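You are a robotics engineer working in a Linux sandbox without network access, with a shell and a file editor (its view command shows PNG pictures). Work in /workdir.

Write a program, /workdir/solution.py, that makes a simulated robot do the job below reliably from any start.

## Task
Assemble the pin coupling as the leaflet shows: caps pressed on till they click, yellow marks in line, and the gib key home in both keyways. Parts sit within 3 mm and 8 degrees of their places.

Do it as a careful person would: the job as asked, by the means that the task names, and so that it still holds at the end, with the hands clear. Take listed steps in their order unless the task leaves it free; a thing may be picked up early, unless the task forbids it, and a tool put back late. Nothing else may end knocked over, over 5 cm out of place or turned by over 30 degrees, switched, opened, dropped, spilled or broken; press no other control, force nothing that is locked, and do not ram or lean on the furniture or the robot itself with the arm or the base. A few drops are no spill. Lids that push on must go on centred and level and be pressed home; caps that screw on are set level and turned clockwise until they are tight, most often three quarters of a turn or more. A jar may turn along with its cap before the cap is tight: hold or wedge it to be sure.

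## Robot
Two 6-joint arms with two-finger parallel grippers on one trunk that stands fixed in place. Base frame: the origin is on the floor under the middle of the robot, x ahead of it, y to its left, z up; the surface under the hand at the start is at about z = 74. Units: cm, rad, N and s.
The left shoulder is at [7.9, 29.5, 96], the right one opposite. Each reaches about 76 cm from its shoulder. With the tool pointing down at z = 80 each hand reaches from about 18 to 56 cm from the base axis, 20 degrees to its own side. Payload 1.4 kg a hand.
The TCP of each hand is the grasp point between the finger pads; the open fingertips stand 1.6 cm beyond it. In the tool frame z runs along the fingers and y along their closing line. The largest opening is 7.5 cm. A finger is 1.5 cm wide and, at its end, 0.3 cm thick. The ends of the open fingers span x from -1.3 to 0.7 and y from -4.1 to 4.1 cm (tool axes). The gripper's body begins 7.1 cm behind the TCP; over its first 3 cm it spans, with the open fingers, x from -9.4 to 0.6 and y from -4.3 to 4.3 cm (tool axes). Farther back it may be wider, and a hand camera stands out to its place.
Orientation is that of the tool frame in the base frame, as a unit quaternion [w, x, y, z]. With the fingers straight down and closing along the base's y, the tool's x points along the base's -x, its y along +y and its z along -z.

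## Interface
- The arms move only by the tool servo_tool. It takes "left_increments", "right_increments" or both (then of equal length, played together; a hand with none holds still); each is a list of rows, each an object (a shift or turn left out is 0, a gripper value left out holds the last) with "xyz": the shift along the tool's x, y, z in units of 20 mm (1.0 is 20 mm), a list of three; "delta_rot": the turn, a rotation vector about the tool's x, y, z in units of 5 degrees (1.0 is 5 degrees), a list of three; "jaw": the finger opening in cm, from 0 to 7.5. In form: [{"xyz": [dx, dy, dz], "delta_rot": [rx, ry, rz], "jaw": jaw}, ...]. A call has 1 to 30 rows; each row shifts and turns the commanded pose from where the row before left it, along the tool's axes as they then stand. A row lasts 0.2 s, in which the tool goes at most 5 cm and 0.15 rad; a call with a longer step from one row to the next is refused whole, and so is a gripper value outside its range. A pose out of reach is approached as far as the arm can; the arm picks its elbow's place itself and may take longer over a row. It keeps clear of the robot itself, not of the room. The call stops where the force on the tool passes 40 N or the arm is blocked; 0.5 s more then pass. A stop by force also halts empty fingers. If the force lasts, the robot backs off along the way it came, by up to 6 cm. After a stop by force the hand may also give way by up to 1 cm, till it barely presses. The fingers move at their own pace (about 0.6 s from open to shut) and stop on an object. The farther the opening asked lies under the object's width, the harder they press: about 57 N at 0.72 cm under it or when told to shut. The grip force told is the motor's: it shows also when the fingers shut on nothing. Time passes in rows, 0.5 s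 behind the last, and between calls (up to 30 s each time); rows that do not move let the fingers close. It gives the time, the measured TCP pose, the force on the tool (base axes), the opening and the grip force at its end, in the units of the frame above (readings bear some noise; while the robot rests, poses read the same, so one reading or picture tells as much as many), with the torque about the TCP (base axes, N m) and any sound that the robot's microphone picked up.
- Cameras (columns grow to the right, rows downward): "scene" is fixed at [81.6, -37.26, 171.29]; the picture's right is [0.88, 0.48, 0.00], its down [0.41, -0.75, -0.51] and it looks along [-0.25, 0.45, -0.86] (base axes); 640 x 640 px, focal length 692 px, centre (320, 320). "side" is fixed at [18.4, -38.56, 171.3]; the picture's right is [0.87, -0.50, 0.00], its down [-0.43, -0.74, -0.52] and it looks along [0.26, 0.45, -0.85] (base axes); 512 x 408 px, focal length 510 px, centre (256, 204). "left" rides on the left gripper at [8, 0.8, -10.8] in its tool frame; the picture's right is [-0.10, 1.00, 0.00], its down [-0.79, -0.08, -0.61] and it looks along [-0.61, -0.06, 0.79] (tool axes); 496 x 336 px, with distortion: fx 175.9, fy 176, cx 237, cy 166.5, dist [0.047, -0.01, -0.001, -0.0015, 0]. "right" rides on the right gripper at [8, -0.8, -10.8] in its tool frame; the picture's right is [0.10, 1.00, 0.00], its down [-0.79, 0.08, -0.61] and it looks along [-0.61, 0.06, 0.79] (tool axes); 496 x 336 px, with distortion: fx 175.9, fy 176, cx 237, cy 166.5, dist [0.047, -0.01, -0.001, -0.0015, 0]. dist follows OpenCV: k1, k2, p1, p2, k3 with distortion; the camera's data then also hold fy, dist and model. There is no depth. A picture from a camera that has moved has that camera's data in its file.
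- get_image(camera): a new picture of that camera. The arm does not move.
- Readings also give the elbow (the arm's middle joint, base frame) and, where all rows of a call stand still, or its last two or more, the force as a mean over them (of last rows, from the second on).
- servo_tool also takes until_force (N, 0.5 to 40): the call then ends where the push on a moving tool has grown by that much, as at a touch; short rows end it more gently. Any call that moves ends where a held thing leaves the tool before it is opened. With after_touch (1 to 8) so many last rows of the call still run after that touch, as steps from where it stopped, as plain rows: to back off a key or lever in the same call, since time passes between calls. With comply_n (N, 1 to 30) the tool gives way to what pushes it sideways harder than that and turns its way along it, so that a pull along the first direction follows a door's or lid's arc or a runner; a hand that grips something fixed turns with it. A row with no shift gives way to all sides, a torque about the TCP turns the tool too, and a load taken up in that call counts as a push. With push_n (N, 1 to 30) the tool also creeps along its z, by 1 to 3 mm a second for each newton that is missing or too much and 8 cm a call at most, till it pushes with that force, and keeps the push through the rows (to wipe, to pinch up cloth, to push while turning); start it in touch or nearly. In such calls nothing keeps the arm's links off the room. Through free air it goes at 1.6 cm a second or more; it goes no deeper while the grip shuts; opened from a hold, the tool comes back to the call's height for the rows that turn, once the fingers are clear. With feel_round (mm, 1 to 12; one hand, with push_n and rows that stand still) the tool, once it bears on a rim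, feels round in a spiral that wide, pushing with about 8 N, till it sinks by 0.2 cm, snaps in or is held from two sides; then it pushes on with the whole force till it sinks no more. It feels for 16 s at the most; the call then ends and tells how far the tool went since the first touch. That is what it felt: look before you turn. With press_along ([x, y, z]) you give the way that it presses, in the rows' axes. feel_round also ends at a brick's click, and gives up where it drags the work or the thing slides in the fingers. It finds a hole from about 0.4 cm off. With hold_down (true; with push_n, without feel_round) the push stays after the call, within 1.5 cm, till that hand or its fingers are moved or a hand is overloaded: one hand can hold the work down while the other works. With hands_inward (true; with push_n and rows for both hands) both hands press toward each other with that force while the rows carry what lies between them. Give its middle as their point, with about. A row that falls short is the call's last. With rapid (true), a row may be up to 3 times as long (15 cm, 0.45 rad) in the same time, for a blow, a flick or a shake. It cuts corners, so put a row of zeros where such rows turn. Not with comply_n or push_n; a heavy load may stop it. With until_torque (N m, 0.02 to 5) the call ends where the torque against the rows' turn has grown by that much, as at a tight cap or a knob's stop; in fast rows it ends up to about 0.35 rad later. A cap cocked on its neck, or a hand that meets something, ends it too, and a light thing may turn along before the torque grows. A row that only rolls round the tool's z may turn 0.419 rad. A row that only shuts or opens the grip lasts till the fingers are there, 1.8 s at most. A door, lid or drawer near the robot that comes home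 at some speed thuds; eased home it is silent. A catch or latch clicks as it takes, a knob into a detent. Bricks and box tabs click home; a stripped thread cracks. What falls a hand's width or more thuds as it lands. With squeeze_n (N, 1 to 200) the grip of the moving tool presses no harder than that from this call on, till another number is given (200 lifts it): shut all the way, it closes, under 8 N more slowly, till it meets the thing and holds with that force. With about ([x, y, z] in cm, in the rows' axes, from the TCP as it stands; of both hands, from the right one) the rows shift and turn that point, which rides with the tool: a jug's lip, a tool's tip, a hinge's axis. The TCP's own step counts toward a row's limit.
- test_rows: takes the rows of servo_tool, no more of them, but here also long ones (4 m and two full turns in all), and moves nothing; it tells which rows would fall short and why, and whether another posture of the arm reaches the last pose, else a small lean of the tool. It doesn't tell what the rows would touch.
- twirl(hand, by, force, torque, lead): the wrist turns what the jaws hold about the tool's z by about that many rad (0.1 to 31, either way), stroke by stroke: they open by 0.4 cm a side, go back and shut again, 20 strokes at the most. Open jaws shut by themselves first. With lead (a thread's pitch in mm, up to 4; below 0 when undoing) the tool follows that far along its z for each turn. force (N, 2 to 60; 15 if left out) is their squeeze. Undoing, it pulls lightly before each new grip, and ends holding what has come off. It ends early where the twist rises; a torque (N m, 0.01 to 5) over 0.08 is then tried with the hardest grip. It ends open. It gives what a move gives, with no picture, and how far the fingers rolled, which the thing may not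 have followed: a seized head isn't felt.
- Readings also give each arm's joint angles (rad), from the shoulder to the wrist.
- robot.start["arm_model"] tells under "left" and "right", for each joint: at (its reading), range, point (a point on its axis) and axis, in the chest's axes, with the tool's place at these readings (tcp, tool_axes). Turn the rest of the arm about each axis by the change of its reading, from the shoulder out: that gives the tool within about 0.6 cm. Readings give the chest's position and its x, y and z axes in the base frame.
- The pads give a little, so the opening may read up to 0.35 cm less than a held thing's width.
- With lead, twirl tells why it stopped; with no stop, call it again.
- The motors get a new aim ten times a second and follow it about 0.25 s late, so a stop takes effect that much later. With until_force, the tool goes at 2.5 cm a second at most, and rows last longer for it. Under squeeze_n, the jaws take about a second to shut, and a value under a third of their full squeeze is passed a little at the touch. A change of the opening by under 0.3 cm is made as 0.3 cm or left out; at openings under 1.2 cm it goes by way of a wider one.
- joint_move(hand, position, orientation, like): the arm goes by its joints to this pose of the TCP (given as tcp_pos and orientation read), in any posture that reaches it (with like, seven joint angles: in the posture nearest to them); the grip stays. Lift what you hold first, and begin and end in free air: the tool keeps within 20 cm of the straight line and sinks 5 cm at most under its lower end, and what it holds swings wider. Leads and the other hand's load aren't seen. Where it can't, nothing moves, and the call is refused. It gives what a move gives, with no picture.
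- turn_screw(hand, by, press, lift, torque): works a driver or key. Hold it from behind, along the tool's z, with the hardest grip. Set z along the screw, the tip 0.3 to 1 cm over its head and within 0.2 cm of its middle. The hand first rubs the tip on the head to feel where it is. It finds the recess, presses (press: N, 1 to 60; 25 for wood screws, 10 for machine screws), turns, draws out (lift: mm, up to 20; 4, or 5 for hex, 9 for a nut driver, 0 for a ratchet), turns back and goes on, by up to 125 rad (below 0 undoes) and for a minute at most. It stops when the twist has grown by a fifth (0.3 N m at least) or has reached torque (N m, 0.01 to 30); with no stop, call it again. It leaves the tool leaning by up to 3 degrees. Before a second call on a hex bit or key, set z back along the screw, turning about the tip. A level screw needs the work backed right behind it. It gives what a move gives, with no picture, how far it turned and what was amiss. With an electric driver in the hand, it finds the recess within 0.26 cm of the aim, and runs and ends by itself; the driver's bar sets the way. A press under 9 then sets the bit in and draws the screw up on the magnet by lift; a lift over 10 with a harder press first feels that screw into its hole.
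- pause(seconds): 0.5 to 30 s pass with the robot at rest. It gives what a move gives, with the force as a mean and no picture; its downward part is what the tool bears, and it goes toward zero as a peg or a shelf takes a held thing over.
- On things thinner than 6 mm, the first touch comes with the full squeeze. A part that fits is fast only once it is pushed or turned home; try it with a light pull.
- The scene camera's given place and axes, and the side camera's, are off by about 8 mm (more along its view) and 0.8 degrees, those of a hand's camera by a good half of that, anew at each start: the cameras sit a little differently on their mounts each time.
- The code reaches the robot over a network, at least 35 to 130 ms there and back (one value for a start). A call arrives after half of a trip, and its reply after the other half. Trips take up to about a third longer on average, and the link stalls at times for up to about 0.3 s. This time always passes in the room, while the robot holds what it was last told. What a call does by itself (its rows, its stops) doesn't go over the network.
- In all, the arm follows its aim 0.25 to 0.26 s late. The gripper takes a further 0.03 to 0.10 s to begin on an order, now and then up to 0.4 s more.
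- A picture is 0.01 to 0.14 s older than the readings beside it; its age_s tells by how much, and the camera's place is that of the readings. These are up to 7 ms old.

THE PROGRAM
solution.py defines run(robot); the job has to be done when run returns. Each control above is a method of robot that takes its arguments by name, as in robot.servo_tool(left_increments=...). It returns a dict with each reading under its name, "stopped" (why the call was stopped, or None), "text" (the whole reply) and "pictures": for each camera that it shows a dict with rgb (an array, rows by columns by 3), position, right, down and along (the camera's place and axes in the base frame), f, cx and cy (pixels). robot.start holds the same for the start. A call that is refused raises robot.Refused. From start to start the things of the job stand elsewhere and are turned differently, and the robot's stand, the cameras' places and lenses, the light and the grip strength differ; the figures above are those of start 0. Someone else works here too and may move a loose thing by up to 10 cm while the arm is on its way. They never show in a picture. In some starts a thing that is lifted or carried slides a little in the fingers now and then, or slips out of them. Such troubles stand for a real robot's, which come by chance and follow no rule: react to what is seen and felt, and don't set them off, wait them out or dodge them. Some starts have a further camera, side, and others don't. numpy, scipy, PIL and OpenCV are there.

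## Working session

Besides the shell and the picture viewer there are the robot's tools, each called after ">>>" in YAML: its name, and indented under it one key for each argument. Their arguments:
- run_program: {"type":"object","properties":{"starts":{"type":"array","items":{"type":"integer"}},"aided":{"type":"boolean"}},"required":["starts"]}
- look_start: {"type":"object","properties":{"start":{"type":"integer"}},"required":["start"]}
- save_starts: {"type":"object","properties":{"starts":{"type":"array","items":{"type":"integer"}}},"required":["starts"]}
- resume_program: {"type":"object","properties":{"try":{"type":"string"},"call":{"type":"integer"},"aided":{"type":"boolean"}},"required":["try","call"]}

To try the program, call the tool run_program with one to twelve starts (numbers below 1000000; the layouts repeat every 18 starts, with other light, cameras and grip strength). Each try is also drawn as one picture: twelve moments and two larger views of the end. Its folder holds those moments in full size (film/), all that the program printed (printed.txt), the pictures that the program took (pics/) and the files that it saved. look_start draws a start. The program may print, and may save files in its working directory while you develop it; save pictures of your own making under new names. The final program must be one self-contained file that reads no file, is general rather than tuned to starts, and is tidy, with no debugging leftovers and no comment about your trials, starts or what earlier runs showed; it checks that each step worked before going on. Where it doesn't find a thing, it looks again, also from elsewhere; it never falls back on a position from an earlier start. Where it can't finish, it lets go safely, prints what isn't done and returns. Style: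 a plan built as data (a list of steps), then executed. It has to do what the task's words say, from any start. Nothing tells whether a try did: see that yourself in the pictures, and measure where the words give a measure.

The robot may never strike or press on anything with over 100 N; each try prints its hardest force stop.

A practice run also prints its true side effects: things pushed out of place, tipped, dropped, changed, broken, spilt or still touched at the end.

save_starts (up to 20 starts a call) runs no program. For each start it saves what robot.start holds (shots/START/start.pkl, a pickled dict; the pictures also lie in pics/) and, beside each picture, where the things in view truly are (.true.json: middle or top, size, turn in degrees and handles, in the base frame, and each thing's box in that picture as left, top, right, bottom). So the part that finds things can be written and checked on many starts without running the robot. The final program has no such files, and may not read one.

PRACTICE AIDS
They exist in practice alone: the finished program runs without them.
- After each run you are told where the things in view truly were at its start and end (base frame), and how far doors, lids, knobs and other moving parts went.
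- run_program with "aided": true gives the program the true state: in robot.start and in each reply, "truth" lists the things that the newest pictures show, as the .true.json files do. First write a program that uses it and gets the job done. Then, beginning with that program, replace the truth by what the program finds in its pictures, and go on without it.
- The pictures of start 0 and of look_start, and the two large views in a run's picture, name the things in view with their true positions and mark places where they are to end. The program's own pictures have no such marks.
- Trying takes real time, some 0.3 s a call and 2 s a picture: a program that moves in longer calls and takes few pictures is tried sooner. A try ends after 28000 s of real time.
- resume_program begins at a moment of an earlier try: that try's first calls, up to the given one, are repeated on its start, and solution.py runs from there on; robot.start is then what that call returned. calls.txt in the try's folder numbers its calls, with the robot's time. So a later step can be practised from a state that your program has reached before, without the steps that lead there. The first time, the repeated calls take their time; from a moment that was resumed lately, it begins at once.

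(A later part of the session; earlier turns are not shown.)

```bash
cd /workdir; cat p/70_scene.py p/72_search.py
```

```text
# ---------------------------------------------------------------- the scene

FAIR_RATE, GOOD_RATE, MOST_SURPRISE = 0.23, 0.35, 30
SLIP = (0.4, 7)     # how far a part may slide and turn in the fingers
POOR_MERIT, DOUBTFUL_MERIT, GOOD_MERIT, CLEAR_MERIT, FAIR_MERIT, SURE_MERIT = 0.6, 0.75, 1.0, 1.15, 1.25, 1.7


class Scene:
    """The things and the hands, kept up to date from pictures."""

    def __init__(self, robot):
        self.robot, self.belief, self.things, self.table_colours = robot, Belief(), [], {}
        self.ends = (-56.0, 56.0)     # how far the table is known to go to the right and to the left
        self.bare = np.zeros((0, 3))  # points at which the table's top was seen
        self.lost = []                # and near which parts went missing
        self.hands = {name: Hand(self.belief, name, robot.start) for name in SIDES}
        self.cameras = {name: hand.camera for name, hand in self.hands.items()}
        for name, picture in robot.start["pictures"].items():
            if name not in self.cameras:
                axes = Rotation.from_matrix(np.c_[picture["right"], picture["down"], picture["along"]])
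                self.cameras[name] = Frame(self.belief, pose(picture["position"], axes.as_matrix()),
                                           spread_of(0.7, 0.7, 1.3, 0.7, 0.7, 0.7))

    def all(self, *kinds):
        return [thing for thing in self.things if thing.kind in kinds]

    def lacks(self, kinds):
        return [kind for kind in kinds if sum(thing.merit > FAIR_MERIT for thing in self.all(kind)) < kind.count]

    def add(self, kind, local, spread, parent=None):
        self.things.append(Thing(self.belief, kind, local, spread, parent))
        return self.things[-1]

    def on(self, thing):
        return [other for other in self.things if other.parent is thing]

    def forget(self, thing):
        for other in self.on(thing):
            other.attach(None)
        self.things.remove(thing)
        self.belief.drop(thing)

    def racks_under(self, thing):
        return [rack for rack in self.all(*RACKS) if rack.kind.shape.distance(carry(inv(rack.T), [thing.T[:3, 3]]))[0] < 0.5]

    def lose(self, thing):
        """Forgets a part that isn't where it was, with the rack that it stood in and all that is on that."""
        racks = set(self.racks_under(thing))
        self.lost.append(np.r_[thing.middle[:2], TABLE + 1])
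        for other in [other for other in self.things if other is thing or racks & set(self.racks_under(other))]:
            self.forget(other)

    def ground_at(self, point):
        """The height of the fixed things' top at a point."""
        heights = [TABLE]
        for thing in self.all(*FIXTURES):
            over = carry(inv(thing.T), [[*point[:2], TABLE + 50]])
            for solid in thing.kind.shape.solids:
                near, far = solid.span(over, -Z[None], 0)
                heights += [TABLE + 50 - near[0]] * bool(far[0] > near[0])
        return max(heights)

    def grounds(self, view, uv, height):
        """The heights of the surfaces on which a thing may stand whose middle, that high over them, shows there."""
        levels = TABLE + np.array([0, PLATE_TOP, 1.17, 2.0, FLANGE_TOP])
        return [z for z in levels if any(abs(self.ground_at(p) - z) < 0.15 for p in view.on_plane(uv + disc(3, 3), z + height))]

    def placed(self, but=None):
        return [(thing.kind.shape, thing.T) for thing in self.things if thing is not but]

    def picture(self, camera, picture=None, keep=False):
        """Takes a picture. One to keep gets a frame of its own, which stays when the hand moves on."""
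        frame = self.cameras[camera]
        view = View(picture or self.robot.get_image(camera=camera)["pictures"][camera], frame.copy() if keep else frame)
        shapes = [(hand.shape, hand.T) for hand in self.hands.values()]
        shapes += [(arm_shape(hand.side, hand.true_q), pose()) for name, hand in self.hands.items() if name != camera]
        view.robot = [(shape, inv(view.frame.T) @ T) for shape, T in shapes]
        view.balance(view.paint(shapes + self.placed(), 4), self.table_colours.get(camera))
        self.table_colours[camera] = view.table_colour
        return view

    def blockers(self, view, shape, T, but=None):
        return view.before(shape, T, self.placed(but) + view.robot_shapes())

    def sight(self, view, thing, most_surprise=MOST_SURPRISE):
        """Fits a thing in a picture and learns from the fit if it is sound."""
        shape, A = thing.kind.shape, thing.rates_from(view.frame)
        fit = view.fit(shape, thing.T, A @ self.belief.P @ A.T, self.blockers(view, shape, thing.T, thing))
        if fit and fit.rate > (GOOD_RATE if fit.loose else FAIR_RATE) and fit.surprise < most_surprise:
            self.belief.absorb(A, fit.H, fit.g)
            view.seen[thing] = fit
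        return view.seen.get(thing)

    def sight_fingers(self, view, hand):
        A = hand.rates_from(view.frame)
        fit = view.fit(hand.shape, hand.T, A @ self.belief.P @ A.T, [])
        if fit and fit.rate > GOOD_RATE:
            self.belief.absorb(A, fit.H, fit.g)
            hand.finger_looks += 1

    def has_slipped(self, view, hand):
        """Whether the held part fits a picture clearly better away from where it was."""
        thing, shape = hand.held, hand.held.kind.shape
        blockers, spread = self.blockers(view, shape, thing.T, thing), thing.doubt(view.frame)
        stayed, slid = (view.fit(shape, thing.T, spread + more, blockers) for more in (0, hand.slip_spread(*SLIP)))
        if not stayed or not slid or slid.rate < GOOD_RATE:
            return False
        if view.frame is hand.camera:
            return slid.rate > stayed.rate + 0.12 or (stayed.surprise > 20 and slid.rate > stayed.rate + 0.03)
        return slid.rate > stayed.rate + 0.22

    def near(self, point, reach):
        return [thing for thing in self.things if thing.kind.holds and norm(thing.middle - point) < reach]

    def look(self, camera, *wanted, keep=False):
        """Takes a picture and learns from the large things in it and from the wanted ones."""
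        view, hand = self.picture(camera, keep=keep), self.hands.get(camera)
        if hand and not hand.held and hand.width > 1.2 and hand.finger_looks < 16:
            self.sight_fingers(view, hand)
        for holder in self.hands.values():
            if holder.held and (holder is hand or holder.held in wanted) and self.has_slipped(view, holder):
                holder.allow_slip(*SLIP)
        for thing in dict.fromkeys(self.all(BASE) + self.all(UPPER, *FIXTURES) + list(wanted)):
            if view.shows(view.pixels(carry(thing.T, thing.kind.shape.corners))).any():
                self.sight(view, thing)
        return view


# ---------------------------------------------------------------- finding things

TURNS = np.radians(np.arange(0, 360, 4))


def resting(kind, middle, tilt, yaw, ground):
    """The pose of a thing at rest on the ground with its middle over that point."""
    R = turn(yaw * Z) @ turn(tilt * Y)
    return pose(np.r_[(middle - R @ kind.shape.middle)[:2], ground - (kind.shape.corners @ R[2]).min()], R)


def level_spread(T, shift, yaw, lean=0.15, rise=0.015):
    """The spread, in the frame T, of a thing that may be shifted and turned on a level ground."""
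    return spread_in(pose(R=T[:3, :3].T), spread_of(shift, shift, rise, lean, lean, yaw))


@dataclass(eq=False)
class Seat:
    """A place for a part: a pose in a parent frame."""
    parent: Frame
    local: np.ndarray
    rims: tuple = ()       # how high over its place the part is at each rim that it passes on its way in
    bite: float = 0.0      # and when it has caught, so that it may be pressed
    force: float = 0.0     # with which it has to be pressed home
    clicks: bool = False

    @property
    def T(self):
        return self.parent.T @ self.local if self.parent else self.local

    @property
    def depth(self):
        return max(self.rims, default=0.0)

    def over(self, height):
        return self.T @ pose(height * Z) if self.rims else shifted(self.T, height * Z)


def sockets_for(scene, kind, but=None):
    """The free places in the racks where such a part can stand."""
    seats = [Seat(rack, pose((x, 0, z)), (depth,), depth - 0.3)
             for rack in scene.all(*RACKS) for x, z, depth, names in rack.kind.sockets if kind.name in names]
    return [seat for seat in seats if set(scene.near(carry(seat.T, kind.shape.middle), 1.5)) <= {but}]


def keyway_scores(view, shaft, blockers):
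    """For each of the TURNS of a shaft that was fitted in a picture, how much of its keyway then shows."""
    T = view.seen[shaft].seen
    T = T @ spun(-azimuth(T[:3, 0]))
    plain, scores = view.outline(PLAIN_SHAFT, T, blockers, 0.7), np.zeros(len(TURNS))
    top = plain.points[:, 2] > 6.1
    for i, angle in enumerate(TURNS if top.sum() >= 8 else ()):
        line = view.outline(KEYWAY, T @ spun(angle), blockers, 0.8)
        if len(line.uv):
            own = ((cdist(line.uv, plain.uv) > 1.5) | (abs(line.normals @ plain.normals.T) < 0.8)).all(1)
            scores[i] = 0.8 * (view.support(line) - 0.25) @ (own * np.where(line.points[:, 2] > 6.19, 1, 0.1))
        rim, gap = view.support(plain)[top], unit(plain.points[top, :2]) @ spun(angle)[:2, 1] > 0.955
        scores[i] += 0.7 * (rim.mean() - rim[gap]).sum()
    return scores


class Search:
    """Finds what is missing from the scene in some pictures."""

    def __init__(self, scene, views):
        self.scene, self.views, self.masks = scene, views, {}

    def unexplained(self, view):
        """How surely each pixel shows something that isn't known yet."""
        if self.masks.get(view, (None,))[0] != self.scene.belief.stamp:
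            known = view.paint(self.scene.placed() + view.robot_shapes(), 2)
            self.masks[view] = self.scene.belief.stamp, view.colours["any"] * ~known
        return self.masks[view][1]

    def spots(self, view, thinnest, thickest):
        """The middles of unexplained patches on the table whose half widths lie in a range."""
        mask = (self.unexplained(view) > 0.5).astype(np.uint8)
        _, labels, stats, _ = cv2.connectedComponentsWithStats(1 - mask, connectivity=4)
        depth = cv2.distanceTransform(mask | (stats[labels, 4] < 300), cv2.DIST_L2, 5)
        depth = cv2.GaussianBlur(depth, (0, 0), 0.8)
        uv = np.argwhere((depth >= cv2.dilate(depth, np.ones((7, 7)))) & (depth > 1))[:, ::-1]
        found, around = [], np.linspace(0, 2 * math.pi, 24, endpoint=False)
        for u, v in sorted(uv, key=lambda at: -depth[at[1], at[0]]):
            p = view.on_plane((u, v), TABLE + 1)[0]
            half = depth[v, u] / view.scale(p)
            rim = (u, v) + (2 * depth[v, u] + 3) * np.c_[np.cos(around), np.sin(around)]
            if (15 < p[0] < 90 and abs(p[1]) < 70 and thinnest < half < thickest
                    and view.read(view.colours["any"], rim).min() < 0.3
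                    and all(math.hypot(u - a, v - b) > 2.5 * depth[b, a] for a, b in found)):
                found.append((u, v))
                yield np.array([u, v], float), half

    def merit(self, view, kind, T, but=None):
        """How well a picture bears out such a thing at T, from about 0 to 2, and how much that counts."""
        shape = kind.shape
        blockers = self.scene.blockers(view, shape, T, but)
        line, core = view.outline(shape, T, blockers, 2.0), carry(T, shape.core)
        core = view.pixels(core[view.sees(core, blockers)])
        if len(line.uv) < 8 or len(core) < 15:
            return 0.0, 0.0
        fill = (ramp(view.read(view.colours["any"], core).mean(), 0.1, 0.7)
                * ramp(view.read(view.colours[kind.colour], core).mean(), 0.05, 0.35))
        hull = cv2.convexHull(view.pixels(carry(T, shape.corners)).astype(np.float32))[:, 0]
        rim = np.vstack([hull + s * (np.roll(hull, 1, 0) - hull) for s in (0.17, 0.5, 0.83)])
        lengths = np.tile(norm(np.roll(hull, 1, 0) - hull, axis=1), 3)
        out = np.tile(unit(hull - np.roll(hull, 1, 0))[:, ::-1] * (1, -1), (3, 1))
        halo = view.read(self.unexplained(view), rim + 3 * out) @ lengths / lengths.sum()
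        merit = view.agreement(line, blur=0.6) + fill - halo
        if kind.mark and view.sees(carry(T, [kind.mark]), blockers)[0]:
            merit += 0.5 * (view.read(view.colours["tan"], view.pixels(carry(T, kind.mark) + np.c_[disc(0.3, 0.3), np.zeros(5)])).max() - 1)
        return merit, line.share ** 2 * min(view.scale(T[:3, 3]) / 6, 2) ** 2

    def joint_merit(self, kind, T, source=None, but=None):
        """The mean merit in all pictures of a pose that was found in one of them."""
        merits = []
        for view in self.views:
            at = T
            if view is not source and view.shows(view.pixels(carry(T, kind.shape.middle))):
                line = view.outline(kind.shape, T, self.scene.blockers(view, kind.shape, T, but), 2.5)
                if len(line.uv) >= 8:
                    spread = 2 * spread_in(inv(T) @ source.frame.T, source.frame.doubt(view.frame)) if source else 0
                    at = view.sweep(T, line, spread + spread_of(0.12, 0.12, 0.12, 0, 0, 0))[0]
            merits.append(self.merit(view, kind, at, but))
        merits, weights = np.array(merits).T
        return merits @ weights / (weights.sum() + 0.03)

    def guesses(self, view, kind, uv, tilts):
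        """The poses of such a thing that suit a spot best, with their merits."""
        ranked = []
        for tilt in map(rad, tilts):
            height = carry(resting(kind, np.zeros(3), tilt, 0, 0), kind.shape.middle)[2]
            for ground in self.scene.grounds(view, uv, height) if kind.holds else [TABLE]:
                middle = view.on_plane(uv, ground + height)[0]
                for yaw in np.radians(np.arange(0, 360, 10 if kind.shape.radius > 4 else 20) if tilt or kind.mark or kind.sockets else [0]):
                    T = resting(kind, middle, tilt, yaw, ground)
                    line = view.outline(kind.shape, T, self.scene.blockers(view, kind.shape, T), 3.0)
                    if len(line.uv) >= 6:
                        T, score = view.sweep(T, line, level_spread(T, 0.25 * kind.shape.radius + 0.2, 0))
                        ranked.append((score * line.share ** 0.3, tilt, T))
        ranked.sort(key=lambda entry: -entry[0])
        for _, tilt, T in ranked[:8 if kind.mark else 3]:
            spread = level_spread(T, 0.4, 6, *((6, 0.2) if tilt else ()))
            fit = view.fit(kind.shape, T, spread, self.scene.blockers(view, kind.shape, T))
            if fit:
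                yield self.merit(view, kind, fit.seen)[0], fit.T, tilt

    def explain(self, view, uv, half, kinds):
        """Adds the thing that accounts best for a spot, if one does."""
        patch = uv + disc(math.ceil(half * view.scale(view.on_plane(uv, TABLE)[0])), 1)
        kinds = [kind for kind in kinds if view.read(view.colours[kind.colour], patch).mean() > 0.25]
        best = GOOD_MERIT, None, None, None
        for rests in (slice(0, 1), slice(1, None)):
            for kind in kinds if best[0] < SURE_MERIT else ():
                guesses = list(self.guesses(view, kind, uv, kind.rests[rests]))
                for merit, T, tilt in guesses:
                    if merit > max(GOOD_MERIT, max(guess[0] for guess in guesses) - 0.2):
                        best = max(best, (self.joint_merit(kind, T, view), kind, T, tilt), key=lambda entry: entry[0])
        merit, kind, T, tilt = best
        if kind:
            self.admit(kind, T, level_spread(T, 1.5, 6, *((6, 0.2) if tilt else ())), merit, view)

    def admit(self, kind, T, spread, merit, source=None):
        thing = self.scene.add(kind, T, spread)
        thing.merit = merit
        for view in sorted(self.views, key=lambda other: other is not source):
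            self.scene.sight(view, thing)
        return thing

    def find(self, kinds, thinnest, thickest):
        for view in self.views:
            for uv, half in list(self.spots(view, thinnest, thickest)):
                if self.scene.lacks(kinds) and view.read(self.unexplained(view), uv + disc(4, 1)).mean() > 0.1:
                    self.explain(view, uv, half, kinds)

    def find_table(self):
        """Finds the table's ends, and the leaflet as the place of its size where no picture shows the table."""
        grid = np.stack(np.meshgrid(np.arange(10, 110), np.arange(-90, 90), TABLE, indexing="ij"), -1)[:, :, 0]
        bare = np.zeros(grid.shape[:2], np.float32)
        for view in self.views:
            uv = view.pixels(grid)
            bare = np.maximum(bare, view.shows(uv) * (1 - view.read(view.colours["any"], uv)))
        wide = grid[0, (bare > 0.8).sum(0) > 12, 1]
        self.scene.ends, self.scene.bare = (wide.min() + 1, wide.max() - 1), grid[bare > 0.8]
        x, y = np.mgrid[-30:31, -30:31].astype(np.float32)
        best = 0.5, None
        for yaw in np.radians(np.arange(0, 360, 3)):
            u, v = x * math.cos(yaw) + y * math.sin(yaw), abs(y * math.cos(yaw) - x * math.sin(yaw))
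            under, around = (u > 0) & (u < 12) & (v < 21.2), (u > -3) & (u < 12) & (v < 24)
            around &= ~under
            match = cv2.filter2D(bare, -1, around / around.sum() - under / under.sum(), borderType=cv2.BORDER_CONSTANT)
            at = grid[np.unravel_index(match.argmax(), match.shape)]
            if match.max() > best[0] and at[:2] @ (math.cos(yaw), math.sin(yaw)) > 0:
                best = match.max(), pose(at, turn(yaw * Z))
        if best[1] is not None:
            self.admit(LEAFLET, best[1], level_spread(best[1], 1.5, 2), SURE_MERIT)

    def find_in_racks(self):
        """Looks for the things that can stand in the racks."""
        for kind in PARTS:
            for seat in sockets_for(self.scene, kind):
                if self.scene.lacks([kind]):
                    poses = [seat.T @ spun(rad(yaw)) for yaw in (range(0, 360, 15) if kind.keyed else [0])]
                    merit, T = max(((self.joint_merit(kind, T), T) for T in poses), key=lambda entry: entry[0])
                    if merit > FAIR_MERIT:
                        self.admit(kind, T, level_spread(T, 0.25, 12, 2 if kind.keyed else 0.15, 0.03), merit).depth = seat.depth

    def worth(self, thing):
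        """The mean merit of a known thing in the pictures, and how much that counts."""
        merits, weights = np.array([self.merit(view, thing.kind, view.seen[thing].seen if thing in view.seen else thing.T, thing)
                                    for view in self.views]).T
        return merits @ weights / (weights.sum() + 1e-6), weights.sum()

    def review(self, things):
        """Forgets those of some things that the pictures show not to be there."""
        for thing in things:
            merit, weight = self.worth(thing)
            if weight > 0.3 and merit < POOR_MERIT:
                self.scene.forget(thing)
                self.masks.clear()
            elif weight > 0.3:
                thing.merit = merit

    def find_all(self):
        self.review([thing for thing in self.scene.things if thing.state == "loose" or thing.kind in RACKS])
        self.find([BASE, UPPER], 2, 9)
        if not self.scene.all(LEAFLET):
            self.find_table()
        self.find([PIN_RACK, WASHER_RACK, KEY_RACK], 1.3, 6)
        self.find_in_racks()
        self.find([SHAFT, CENTRING, PIN, BUFFER, CAP], 0.2, 2)
```

```bash
cd /workdir; cat p/74_room.py p/76_grips.py
```

```text
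# ---------------------------------------------------------------- room to move in

STAND = Shape(block((-20, 16.5), (-44, 44), (0, 86)), block((-20, 11), (-36, 36), (0, 130)))
ARM_GAP = 5.0       # between the balls of the two arms
TRAVEL_GAP = 1.5    # round a travelling hand
SAFE_HEIGHT = TABLE + 8.5     # over all loose things, wherever they may be
CARES = (1.0, 0.5, 0.1)       # shares of the usual room round the hand and its joints, to be tried in turn


class Room:
    """What the hands have to keep clear of, as it stands now."""

    def __init__(self, scene, but=None, care=1.0):
        placed = [(STAND, pose())] + [(thing.kind.shape, thing.T) for thing in scene.things
                                      if thing is not but and thing.state != "held"]
        self.shapes = [(shape, inv(T)) for shape, T in placed]
        self.middles = np.array([carry(T, shape.middle) for shape, T in placed])
        self.radii = np.array([shape.radius for shape, _ in placed])
        self.right_end, self.left_end = scene.ends
        self.need = care * hand_skin()[:, 4]

    def gap(self, points, need):
        """The least room to spare, up to 3 cm, round points that each need some."""
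        _, y, z = points.T
        gap = min(3.0, (np.minimum(z - TABLE, np.minimum(self.left_end - y, y - self.right_end)) - need).min())
        near = cdist(self.middles, points) < self.radii[:, None] + need + gap
        for i in np.flatnonzero(near.any(1)):
            shape, back = self.shapes[i]
            gap = min(gap, (shape.distance(carry(back, points[near[i]])) - (need + 0 * y)[near[i]]).min())
        return gap

    def hand_gap(self, T, width):
        return self.gap(carry(T, hand_points(width)), self.need)


def hand_points(width):
    return hand_skin()[:, :3] + np.outer(hand_skin()[:, 3] * width / 2, Y)


def balls_gap(ours, theirs):
    return min((cdist(a[:, :3], b[:, :3]) - a[:, 3:] - b[:, 3]).min() for a, b in zip(ours, theirs))


def balls_at(hand, *poses):
    return np.concatenate([hand.balls(angles_of(hand.side, T)) for T in poses], axis=1)


def straight(side, start, end, step):
    """The joint angles along a straight move."""
    shift, spin = end[:3, 3] - start[:3, 3], turn_of(start[:3, :3].T @ end[:3, :3])
    n = max(1, math.ceil(norm(shift) / step), math.ceil(norm(spin) / 0.1))
    return [angles_of(side, pose(start[:3, 3] + s * shift, start[:3, :3] @ turn(s * spin))) for s in np.arange(1, n + 1) / n]


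def raised(hand, T, height):
    """A pose lifted to at least that height, and drawn toward the shoulder as far as it then has to be."""
    inward = unit((root_of(hand.side) - T[:3, 3]) * (1, 1, 0))
    for back in (0, 1, 2, 4, 7, 11, -3, -6) if height > T[2, 3] else ():
        lifted = shifted(T, (height - T[2, 3]) * Z + back * inward)
        if hand.leeway_at(angles_of(hand.side, lifted)) > 0.02:
            return lifted
    return raised(hand, T, height - 2) if height > T[2, 3] else T


def paced(side, corners):
    """A way through joint angles, its corners rounded and cut into rows that start and end gently."""
    corners = [q for a, b in zip(corners, corners[1:]) for q in np.linspace(a, b, 4)[:-1]] + [corners[-1]]
    for _ in range(2):
        corners = [corners[0]] + [a + s * (b - a) for a, b in zip(corners, corners[1:]) for s in (0.25, 0.75)] + [corners[-1]]
    poses = [chain(side, q)[0] for q in corners]
    steps = [twist_of(inv(a) @ b) for a, b in zip(poses, poses[1:])]
    gone = np.cumsum([0] + [max(norm(d[:3]) / 3.6, norm(d[3:]) / 0.12) + 1e-6 for d in steps])
    pace = np.cumsum([0.5] + [1] * max(0, math.ceil(gone[-1] - 1.4)) + [0.6, 0.3])
    return list(np.array([np.interp(pace * gone[-1] / pace[-1], gone, q) for q in np.transpose(corners)]).T)


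def parks_of(side):
    """Poses in which a hand waits, ever farther out of the other's way."""
    return [pose(root_of(side) + reach * spun(rad(swing * side))[:3, 0] + 3 * Z, attitude(rad(swing * side), rad(tilt)))
            for reach, swing, tilt in ((27, 6, 10), (21, 15, 0), (22, 35, 0), (22, 60, 0))]


def detours(hand, goal):
    """Ever longer lists of joint angles by which a hand may go to a pose."""
    held = carry(hand.held.local, hand.held.kind.shape.corners) if hand.held else np.zeros((0, 3))
    below = [(np.vstack([held, PAD_END * Z]) @ -T[2, :3]).max() for T in (hand.T, goal)]
    far, top = norm((goal - hand.T)[:2, 3]) > 5, max(hand.T[2, 3], goal[2, 3])

    def ends(height):
        return [angles_of(hand.side, raised(hand, T, max(height, far * (SAFE_HEIGHT + hang)))) for T, hang in zip((hand.T, goal), below)]

    for height in (0, top + 2, top + 5, top + 9, top + 14):
        yield ends(height)
    first, last = ends(top + 5)
    for park in parks_of(hand.side)[:2]:
        yield [first, angles_of(hand.side, park), last]
    for aside in np.random.default_rng(0).normal(0, (0.5, 0.4, 0.4, 0.4, 0.1, 0.4), (16, 6)):
        if hand.leeway_at((first + last) / 2 + aside) > 0.05:
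            yield [first, (first + last) / 2 + aside, last]


def find_way(room, hand, other, goal, width, care=1.0):
    """Rows of joint angles that take a hand to a pose clear of everything, or None."""
    balls, start, end = other.balls(), hand.true_q, angles_of(hand.side, goal)

    def room_at(q):
        T = chain(hand.side, q)[0]
        gap = room.hand_gap(T, width)
        if hand.held:
            gap = min(gap, room.gap(carry(T @ hand.held.local, hand.held.kind.shape.skin), 0.0))
        return gap, T[:3, 3]

    ends, apart = [room_at(start), room_at(end)], min(ARM_GAP, balls_gap(hand.balls(), balls)) - 1.5 + care

    def is_clear(q):
        if balls_gap(hand.balls(q), balls) < apart:
            return False
        gap, p = room_at(q)
        return gap > min([care * TRAVEL_GAP] + [there - 0.3 + care * (0.2 + 0.15 * norm(p - end)) for there, end in ends])

    for vias in detours(hand, goal) if is_clear(end) else ():
        way = paced(hand.side, [start, *vias, end])
        if all(is_clear(q) for a, b in zip([start] + way, way) for q in ((a + b) / 2, b)):
            return way
    return None


# ---------------------------------------------------------------- choosing grips

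TILTS = np.radians([-32, -25, -15, -5, 5, 15, 25, 33, 40, 46, 51, 55, 58, 62])
SPINS = [spun(rad(angle)) for angle in range(0, 360, 15)]
KEY_SPINS = [spun(rad(angle)) for angle in range(-45, 46, 15)]     # closing fingers turn the key in a round hole
MARGINS = {0.7: 0.0, 0.45: 0.3, 0.25: 1.0}     # room between an open finger and the part, and its cost
REGRIP_COST = 4.0


@dataclass(eq=False)
class Grip:
    hold: Hold
    local: np.ndarray     # the part's pose in the tool frame


@dataclass(eq=False)
class Stance:
    """How a hand stands to a part that it takes or puts down."""
    cost: float
    hand: Hand
    grip: Grip
    variant: np.ndarray   # a turn of the part that makes no difference to the job
    opening: float
    lift: float           # how much higher the part and the open fingers are free

    def tool(self, P):
        return P @ self.variant @ inv(self.grip.local)


@dataclass
class Route:
    """A grip for a part and the seat that it takes the part to, with the cost of the whole way."""
    cost: float = math.inf
    pick: Stance = None
    seat: Seat = None


def pad_point(tilt, rise):
    """The point of a pad that is to meet a part, that high over the pad's lowest corner."""
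    ahead, _, up = attitude(0, tilt)
    outline = np.array([(PAD_NEAR, 0, -4), (PAD_NEAR, 0, PAD_END), (PAD_FAR, 0, PAD_END), (pad_far_edge(-4), 0, -4)])
    u, h = outline @ ahead, outline @ up
    k = h.argmin()
    near, far = np.interp(h[k] + rise, h[k::-1], u[k::-1]), np.interp(h[k] + rise, h[k:], u[k:])
    return up * (h[k] + rise) + ahead * min((near + far) / 2, near + 0.6)


def pinching(point, heading, tilt, rise):
    R = attitude(heading, tilt)
    return pose(point - R @ pad_point(tilt, rise), R)


def fingertips(T):
    """The height of the fingers' lowest corner."""
    return carry(T, [(PAD_NEAR, 0, PAD_END), (PAD_FAR, 0, PAD_END)])[:, 2].min()


def variants_of(kind):
    return [pose()] if kind.keyed else SPINS


def is_upright(P):
    return P[2, 2] > math.cos(rad(20))


def is_sound(kind, grip):
    """Whether the fingers meet the part with their pads alone."""
    return kind.shape.distance(carry(inv(grip.local), hand_points(grip.hold.width + 0.2))).min() > 0.02


@lru_cache(maxsize=20)
def upright_grips(kind):
    grips = [Grip(hold, inv(pinching(hold.pinch, rad(heading), tilt, hold.rise)))
             for hold in kind.holds for heading in hold.headings for tilt in TILTS]
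    return [grip for grip in grips if is_sound(kind, grip)]


def lying_grips(kind, P):
    """The grips for a part that doesn't stand, each with the end of it that is to come up."""
    ground, grips = carry(P, kind.shape.corners)[:, 2].min(), []
    ends = [pose()] + [pose(2 * kind.shape.middle[2] * Z, turn(math.pi * Y))] * kind.two_way
    headings = azimuth(P[:3, 2]) + np.radians([0, 180] if P[2, 2] > -0.9 else np.arange(0, 360, 30))
    for hold, V in product([hold for hold in kind.holds if hold.lying], ends):
        point = carry(P @ V, hold.pinch)
        rises = {min(rise, point[2] - ground - 0.14) for rise in (0.65, 0.4)}
        grips += [(Grip(hold, inv(pinching(point, heading, tilt, rise)) @ P @ V), [V])
                  for heading, tilt, rise in product(headings, TILTS, rises)]
    return [(grip, variants) for grip, variants in grips if is_sound(kind, grip)]


def hover_of(hand, T, height):
    """The pose that high over a tool's pose, drawn back along the fingers' gap as far as it has to be."""
    behind = unit(np.cross(Z, T[:3, 1]))
    hovers = [shifted(T, height * Z + back * behind) for back in (0, 1, 2.5, 4)]
    return next((hover for hover in hovers if hand.leeway_at(angles_of(hand.side, hover)) > 0.02), hovers[0])


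def awkwardness(hand, T, depth, least):
    """What speaks against a tool pose from which the hand also has to rise by depth."""
    q = angles_of(hand.side, T)
    spare = hand.leeway_at(q)
    if spare > least:
        spare = min(spare, hand.leeway_at(angles_of(hand.side, shifted(T, (depth + 0.4) * Z))))
    if spare <= least:
        return math.inf
    return 0.12 / (spare + 0.02) + ((tilt_of(T) - rad(15)) / rad(35)) ** 2 + 0.1 * q[5] ** 2


class Planner:
    """Finds how to bring one part to a seat: at once, or by way of places where it is gripped anew."""

    def __init__(self, scene, thing, care=1.0):
        self.scene, self.thing, self.kind, self.room = scene, thing, thing.kind, Room(scene, thing, care)
        self.least_leeway = 0.02 * care

    def stance(self, hand, grip, P, variants, depth):
        """The best way to have the part at P in that grip, or None."""
        best, tools = None, [P @ V @ inv(grip.local) for V in variants]
        wider = [2.2 * abs(V[1, 0]) * (self.kind is KEY) for V in variants]
        costs = [awkwardness(hand, T, depth, self.least_leeway) + grip.hold.cost + more for T, more in zip(tools, wider)]
        for i in np.argsort(costs):
            if costs[i] >= (best.cost if best else math.inf):
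                break
            lift = max(depth, carry(P, self.kind.shape.corners)[:, 2].max() - fingertips(tools[i])) + 1.2
            hover = hover_of(hand, tools[i], lift)
            for margin, cost in MARGINS.items() if hand.leeway_at(angles_of(hand.side, hover)) > self.least_leeway else ():
                opening = grip.hold.width + 2 * margin + wider[i]
                gap = self.room.hand_gap(tools[i], opening)
                if gap > 0 and all(self.room.hand_gap(T, opening) > 0 for T in (hover, (hover + tools[i]) / 2)):
                    cost += costs[i] + 4 * max(0.25 - gap, 0)
                    if not best or cost < best.cost:
                        best = Stance(cost, hand, grip, variants[i], opening, lift)
                    break
        return best

    def picks(self, P, depth, variants=None):
        """The ways to take the part from a pose, the best first."""
        if is_upright(P):
            grips = [(grip, variants or variants_of(self.kind)) for grip in upright_grips(self.kind)]
        else:
            grips = lying_grips(self.kind, P)
        stances = [self.stance(hand, grip, P, variants, depth) for hand in self.scene.hands.values() for grip, variants in grips]
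        return sorted(filter(None, stances), key=lambda stance: stance.cost)

    def put(self, hand, grip, seat):
        return self.stance(hand, grip, seat.T, variants_of(self.kind), seat.depth)

    def leg(self, picks, seat, limit=math.inf):
        """The best route to a seat with one of some grips; it has no grip if none costs less than the limit."""
        best = Route()
        for pick in picks:
            if pick.cost >= min(best.cost, limit):
                break
            put = self.put(pick.hand, pick.grip, seat)
            if put and pick.cost + put.cost < min(best.cost, limit):
                best = Route(pick.cost + put.cost, pick, seat)
        return best

    @cached_property
    def free_spots(self):
        """Points on the table with room for the part, those that both hands reach best first."""
        around = disc(max(self.kind.shape.radius + 2, 4), 0.5)
        around, spots = np.c_[around, np.full(len(around), 0.7)], []
        grid = [np.array([x, y, TABLE]) for x in range(24, 62, 2) for y in range(-40, 41, 2)]
        for p in sorted(grid, key=lambda p: sum((norm(p - root_of(side)) - 42) ** 2 for side in SIDES.values())):
            if (len(spots) < 12 and all(norm(p - q) > 7 for q in spots)
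                    and (norm(self.scene.bare - p, axis=1) < 4).sum() > 40 and self.room.gap(p + around, 0.0) > 0.1):
                spots.append(p)
        return spots

    def stands(self):
        """Places where the part can stand for a while, the safest first."""
        places = sockets_for(self.scene, self.kind, self.thing)
        if 0 in self.kind.rests:
            places += [Seat(None, pose(p)) for p in self.free_spots]
        return [replace(seat, local=seat.local @ V) for seat in places for V in (SPINS[::2] if self.kind.keyed else [pose()])]

    def beds(self):
        """Places where it can lie."""
        return [Seat(None, resting(self.kind, p, rad(tilt), rad(yaw), TABLE))
                for p in self.free_spots for tilt in self.kind.rests if 0 < abs(tilt) < 180 for yaw in range(0, 360, 30)]

    def by_stand(self, picks, seat, best):
        """The best route to a seat by way of a stand, unless another one is better."""
        lasts = self.picks(seat.T, seat.depth)[:40]
        for stand in self.stands():
            extra = REGRIP_COST + 4 * (self.kind is PIN and not stand.rims)
            second = self.leg(lasts, stand, best.cost - extra - picks[0].cost)
            first = self.leg(picks[:40], stand, best.cost - extra - second.cost) if second.pick else Route()
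            if first.pick:
                best = replace(first, cost=first.cost + second.cost + extra)
        return best

    def to_stand(self, picks):
        """A route that brings a lying part to stand, if need be after laying it down elsewhere."""
        stands = self.stands()
        best = min([Route()] + [self.leg(picks, stand) for stand in stands], key=lambda route: route.cost)
        firsts = () if best.pick else sorted((self.leg(picks, bed) for bed in self.beds()), key=lambda route: route.cost)
        for first in [route for route in firsts if route.pick]:
            seconds = self.picks(first.seat.T, 0.0)
            if any(self.leg(seconds, stand).pick for stand in stands):
                return first
        return best

    def route(self, seat):
        thing, best = self.thing, Route()
        picks = self.picks(thing.T, thing.depth, KEY_SPINS if self.kind is KEY and thing.depth < 2 else None)
        if picks and thing.turn_known:
            best = self.leg(picks, seat)
            if best.cost > REGRIP_COST + 2:
                best = self.by_stand(picks, seat, best)
        return self.to_stand(picks) if picks and not best.pick and not is_upright(thing.T) else best
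```

```bash
cd /workdir; cat p/80_motion.py p/84_lookout.py
```

```text
# ---------------------------------------------------------------- moving

TAKE_UP = rad(0.03)       # a joint's play is taken up for a move longer than this
LEAST_TURN = rad(1.2)     # the wrist's friction swallows a smaller turn
STIFFNESS = 13.0          # N for each cm that the hand is pushed up from its aim
TOUCH_FORCE = 8.0


class Trouble(Exception):
    """A step didn't go as it should."""


class GiveUp(Exception):
    """A step can't be done."""


def rows_through(poses):
    """The rows of servo_tool that lead from the first of some poses through the others."""
    rows = []
    for a, b in zip(poses, poses[1:]):
        step = twist_of(inv(a) @ b)
        n = math.ceil(max(norm(step[:3]) / 4.8, norm(step[3:]) / 0.145, 0.1))
        rows += [{"xyz": (turn(-i * step[3:] / n) @ step[:3] / n / 2).tolist(),
                  "delta_rot": (np.degrees(step[3:]) / n / 5).tolist()} for i in range(n)]
    return rows


def trailing(play, readings):
    """The joints' play after they have gone through some readings."""
    for step in np.diff(readings, axis=0):
        play = np.clip(play + step, -PLAY, PLAY)
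    return play


def steadied(hand, T, point):
    """A tool pose with the hand's present turn if that is too near to mend; a point in its frame keeps its place."""
    R = hand.T[:3, :3]
    return T if norm(turn_of(R.T @ T[:3, :3])) > LEAST_TURN else pose(carry(T, point) - R @ point, R)


class Motion:
    """Moves the hands to true poses, making up for the arms' errors and play."""

    def __init__(self, robot, scene):
        self.robot, self.scene, self.clicks = robot, scene, 0

    def other(self, hand):
        return next(other for other in self.scene.hands.values() if other is not hand)

    def call(self, hand, rows, **options):
        """Plays some rows and takes in the readings. Returns whether it went unstopped."""
        before = hand.q
        try:
            reply = self.robot.servo_tool(**{hand.name + "_increments": rows}, **options)
        except self.robot.Refused as refusal:
            raise Trouble(f"a move was refused: {refusal}") from None
        for each in self.scene.hands.values():
            each.read(reply)
        self.clicks += any(sound in str(reply.get("heard")) for sound in ("snap", "click"))
        hand.play = trailing(hand.play, [before, hand.q])
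        hand.stir(hand.q - before, 3 if reply["stopped"] or "push_n" in options else 1)
        if hand.held and not hand.grips(hand.hold):
            self.scene.lose(hand.held)
            name, hand.held = hand.held.kind.name, None
            raise Trouble(f"the {name} left the fingers")
        return not reply["stopped"]

    def play(self, hand, way, jaw=None, **options):
        """Takes a hand through true joint angles. Returns whether it got there."""
        readings, q, play, first_play = [hand.q], hand.true_q, hand.play, hand.play
        for target in way:
            play, q = np.where(abs(target - q) > TAKE_UP, np.sign(target - q) * PLAY, play), target
            readings.append(hand.reading_for(target) + play)
        rows = rows_through([chain(hand.side, reading)[0] for reading in readings])
        if jaw is not None:
            rows[0]["jaw"] = float(min(jaw, 7.5))
        if not all(self.call(hand, rows[at:at + 30], **options) for at in range(0, len(rows), 30)):
            return False
        hand.play = trailing(first_play, readings[:-1] + [hand.q])
        self.scene.belief.stamp += 1
        return norm((chain(hand.side, way[-1])[0] - hand.T)[:3, 3]) < 1.5

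    def jaw(self, hand, width, **options):
        self.call(hand, [{"jaw": float(min(width, 7.5))}], **options)

    def line(self, hand, *poses, step=1.0, **options):
        """Goes straight from pose to pose."""
        way = [q for a, b in zip((hand.T, *poses), poses) for q in straight(hand.side, a, b, step)]
        if min(hand.leeway_at(q) for q in way) < -0.08:
            raise Trouble(f"the {hand.name} hand can't reach that far")
        return self.play(hand, way, **options)

    def lower(self, hand, T, force, step=0.3, up=Z):
        """Goes level to over a pose and then down to it, unless it touches something first."""
        return self.line(hand, shifted(T, up * (up @ (hand.T - T)[:3, 3])), T, step=step, until_force=force)

    def rise(self, hand, free, height, up=Z):
        """Draws the hand straight up until it is free, and on to a height; a load on it swallows part of a lift."""
        clear, goal = shifted(hand.T, free * up), hover_of(hand, hand.T, height)
        for _ in range(3):
            self.line(hand, *[clear] * bool(hand.T[2, 3] < clear[2, 3]), goal, step=0.7)
            if hand.T[2, 3] > goal[2, 3] - 0.5:
                return

    def press(self, hand, force, up, **options):
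        """Pushes down with a force and takes the load off again."""
        self.call(hand, [{"xyz": [0, 0, 0]}] * 5, push_n=force, press_along=(-up @ hand.T[:3, :3]).tolist(), **options)
        load = (hand.force - hand.idle) @ up
        if load > 4:
            self.line(hand, shifted(hand.T, (load - 2) / STIFFNESS * up))

    def travel(self, hand, T, then=None, jaw=None):
        """Goes to a pose by a clear way. The other hand makes room there, and at the pose that comes then."""
        other, needed = self.other(hand), balls_at(hand, T, T if then is None else then)
        for attempt, care in enumerate((1.0, 1.0, 0.5, 0.1)):
            if attempt or balls_gap(other.balls(), needed) < ARM_GAP:
                if not self.park(other, needed, 5.0 * attempt) or attempt > 2:
                    self.park(hand)
                    self.park(other, needed, 5.0 * attempt)
            way = find_way(Room(self.scene), hand, other, T, max(hand.width, jaw or 0), care)
            if way and self.play(hand, way, jaw):
                return
            needed = np.concatenate([needed, hand.balls()], axis=1)
        raise Trouble(f"no way for the {hand.name} hand")

    def park(self, hand, needed=None, spare=0.0):
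        """Draws a hand back, so far that the balls that the other arm needs are free, if it can with some to spare."""
        room = Room(self.scene)
        parks = [(math.inf if needed is None else balls_gap(balls_at(hand, T), needed) - ARM_GAP, T)
                 for T in parks_of(hand.side) if room.hand_gap(T, hand.width) > 1]
        for care, (gap, T) in product(CARES, sorted(parks, key=lambda park: max(spare - park[0], 0))):
            if gap > 0 and norm((hand.T - T)[:3, 3]) < 2:
                return True
            way = gap > 0 and find_way(room, hand, self.other(hand), T, hand.width, care)
            if way:
                return self.play(hand, way)
        return False

    def park_both(self):
        """Returns whether both hands are drawn back."""
        left, right = self.scene.hands.values()
        return (self.park(left) & self.park(right)) or (self.park(left) & self.park(right))


# ---------------------------------------------------------------- looking round

SURVEY = ((0, 0), (-10, 20), (10, 18), (8, 40), (-8, 40))     # from the lower half, to each hand's own side
WIDE = ((50, 27), (42, 30), (60, 25), (35, 34), (70, 24))     # a camera's dip in degrees and its distance
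CLOSE = ((50, 16), (40, 18), (60, 17), (45, 21), (32, 24))
CAMERA_DIP = rad(52.4)     # of a hand's camera with the fingers straight down
SURE_RATE = 0.45


def way_of(bearing, dip):
    return np.array([math.cos(bearing) * math.cos(dip), math.sin(bearing) * math.cos(dip), -math.sin(dip)])


def looking_at(hand, point, bearing, dip, distance, over, aside):
    """The tool's pose whose camera sees a point along a bearing and dip, that far off the line to the fingers."""
    R = attitude(bearing + aside, CAMERA_DIP + over - dip)
    return pose(point - distance * way_of(bearing, dip) - R @ hand.camera.local[:3, 3], R)


def viewpoint(room, hand, point, bearing, ways):
    """A free pose from which a hand's camera sees a point along a bearing, or None."""
    for aside, (dip, distance) in product(np.radians([0, 30, -30]), ways):
        T = looking_at(hand, point, bearing, rad(dip), distance, rad(20), aside)
        if hand.leeway_at(angles_of(hand.side, T)) > 0.08 and fingertips(T) > SAFE_HEIGHT and room.hand_gap(T, 7.5) > 2:
            return T
    return None


class Lookout:
    """Takes the cameras to where they see what is needed."""

    def __init__(self, scene, motion):
        self.scene, self.motion = scene, motion
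        self.fixed = [name for name in scene.cameras if name not in scene.hands]

    def first_look(self):
        pictures = self.scene.robot.start["pictures"]
        views = [self.scene.picture(name, pictures[name]) for name in self.fixed + list(self.scene.hands) if name in pictures]
        Search(self.scene, views).find([BASE, UPPER], 2, 9)

    def go(self, hand, T):
        """Takes an empty hand to a viewpoint. Returns whether it got there."""
        if T is None or hand.held:
            return False
        try:
            self.motion.travel(hand, T, jaw=7.5)
        except Trouble:
            return False
        return True

    def search(self, stops, swing=0.0):
        """Looks at some points, each with a hand, and brings the scene up to date."""
        scene, kept = self.scene, []
        scene.lost.clear()
        try:
            for hand, point in stops:
                if self.go(hand, viewpoint(Room(scene), hand, point, azimuth(point - root_of(hand.side)) + swing, WIDE)):
                    kept.append(scene.look(hand.name, *scene.near(point, 15), keep=True))
            self.motion.park_both()
            Search(scene, [scene.look(name, *scene.things) for name in self.fixed] + kept).find_all()
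        finally:
            for view in kept:
                scene.belief.drop(view.frame)

    def survey(self, swing=0.0):
        x, y = self.scene.all(BASE)[0].T[:2, 3] if self.scene.all(BASE) else (50, 0)
        self.search([(hand, np.array([x + dx, y + dy * hand.side, TABLE + 2]))
                     for hand in self.scene.hands.values() for dx, dy in SURVEY], swing)

    def seek_lost(self):
        if self.scene.lost:
            self.search(list(product(self.scene.hands.values(), self.scene.lost)))

    def confirm(self, hand, thing, doubt=0.0):
        """Looks at a part that a hand has come to, and at what stands round it; all may be off by some doubt."""
        scene = self.scene
        near = [other for other in scene.near(thing.middle, 9) if other.state == "loose"]
        for other in near + scene.racks_under(thing):
            if not other.parent:
                other.loosen(level_spread(other.T, doubt, 4 * doubt, 0, 0.1 * doubt))
        view = scene.look(hand.name, thing, *near)
        if thing not in view.seen or (view.seen[thing].rate < SURE_RATE and Search(scene, [view]).worth(thing)[0] < GOOD_MERIT):
            scene.lose(thing)
            raise Trouble(f"the {thing.kind.name} isn't where it was")
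        return view

    def circle(self, point):
        """Brings a camera close to a point again and again, from sides as new as can be. Yields its hand."""
        room, taken = Room(self.scene), []
        places = [(hand, bearing, viewpoint(room, hand, point, bearing, CLOSE))
                  for hand in self.scene.hands.values() for bearing in np.radians(np.arange(0, 360, 30))]
        places = [place for place in places if place[2] is not None]

        def worth(place):
            hand, bearing, T = place
            return min([1.8] + [abs(wrap(bearing - other)) for other in taken]) - 0.01 * norm((T - hand.T)[:3, 3])

        while places:
            places.sort(key=worth)
            hand, bearing, T = places.pop()
            if self.go(hand, T):
                taken.append(bearing)
                yield hand

    def find_keyway(self, shaft):
        """Looks at a standing shaft from several sides until its keyway shows clearly."""
        scores = np.zeros(len(TURNS))
        for hand in islice(self.circle(carry(shaft.T, (0, 0, 5.5))), 5):
            view = self.confirm(hand, shaft, 0.5)
            scores += keyway_scores(view, shaft, self.scene.blockers(view, SHAFT.shape, shaft.T, shaft))
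            if scores.max() > scores[abs(wrap(TURNS - TURNS[scores.argmax()])) > rad(25)].max() + 6:
                break
        off = wrap(TURNS[scores.argmax()] - azimuth(shaft.T[:3, 0]))
        if not shaft.turn_known or abs(off) > rad(12):
            shaft.rebase(spun(off))
            shaft.loosen(spread_of(0, 0, 0, 0, 0, 5))
        shaft.turn_known = True

    def watch(self, hand, tool, then):
        """Brings the other hand's camera to where it sees the held part from another side, with the tool at a pose."""
        other, room, part = self.motion.other(hand), Room(self.scene), hand.held
        P, balls = tool @ part.local, balls_at(hand, hand.T, tool, then)
        point = carry(P, part.kind.shape.middle)
        ray = unit(point - (tool @ hand.camera.local)[:3, 3])
        blockers = [(hand.shape, tool), (arm_shape(hand.side, angles_of(hand.side, tool)), pose())] + self.scene.placed(part)

        def worth(eye):
            points = carry(P, part.kind.shape.edges(carry(inv(P), eye), 0.25)[0])
            seen = np.ones(len(points), bool)
            for shape, T in blockers:
                if shape.may_hide(T, eye, point, part.kind.shape.radius):
                    seen &= ~shape.hides(carry(inv(T), points), carry(inv(T), eye), shape.slack)
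            return seen.mean() * (1.05 - (unit(point - eye) @ ray) ** 2)

        ways = [(worth(point - 22 * way_of(bearing, dip)), bearing, dip)
                for bearing in np.radians(np.arange(0, 360, 15)) for dip in np.radians([20, 32, 45, 60])]
        options = sorted([(score / distance, bearing, dip, distance) for score, bearing, dip in ways
                          for distance in (17, 20, 24, 29, 35)], reverse=True)
        eye, (right, down, along) = other.camera.T[:3, 3], carry(inv(other.camera.T), point)
        blockers.append((other.shape, other.T))
        present = (abs(right) < along and -0.7 * along < down < 0.2 * along) * worth(eye) / norm(point - eye)
        for score, bearing, dip, distance in options:
            if 0.7 * score <= present:
                return
            for over, aside in np.radians([(12, 35), (12, -35), (24, 0), (24, 25), (24, -25), (0, 42), (0, -42)]):
                T = looking_at(other, point, bearing, dip, distance, over, aside)
                if (other.leeway_at(angles_of(other.side, T)) > 0.08 and balls_gap(balls_at(other, T), balls) > ARM_GAP + 1
                        and fingertips(T) > SAFE_HEIGHT - 1 and room.hand_gap(T, other.width) > TRAVEL_GAP):
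                    way = find_way(room, other, hand, T, other.width)
                    if way:
                        self.motion.play(other, way)
                        return
                    break
```

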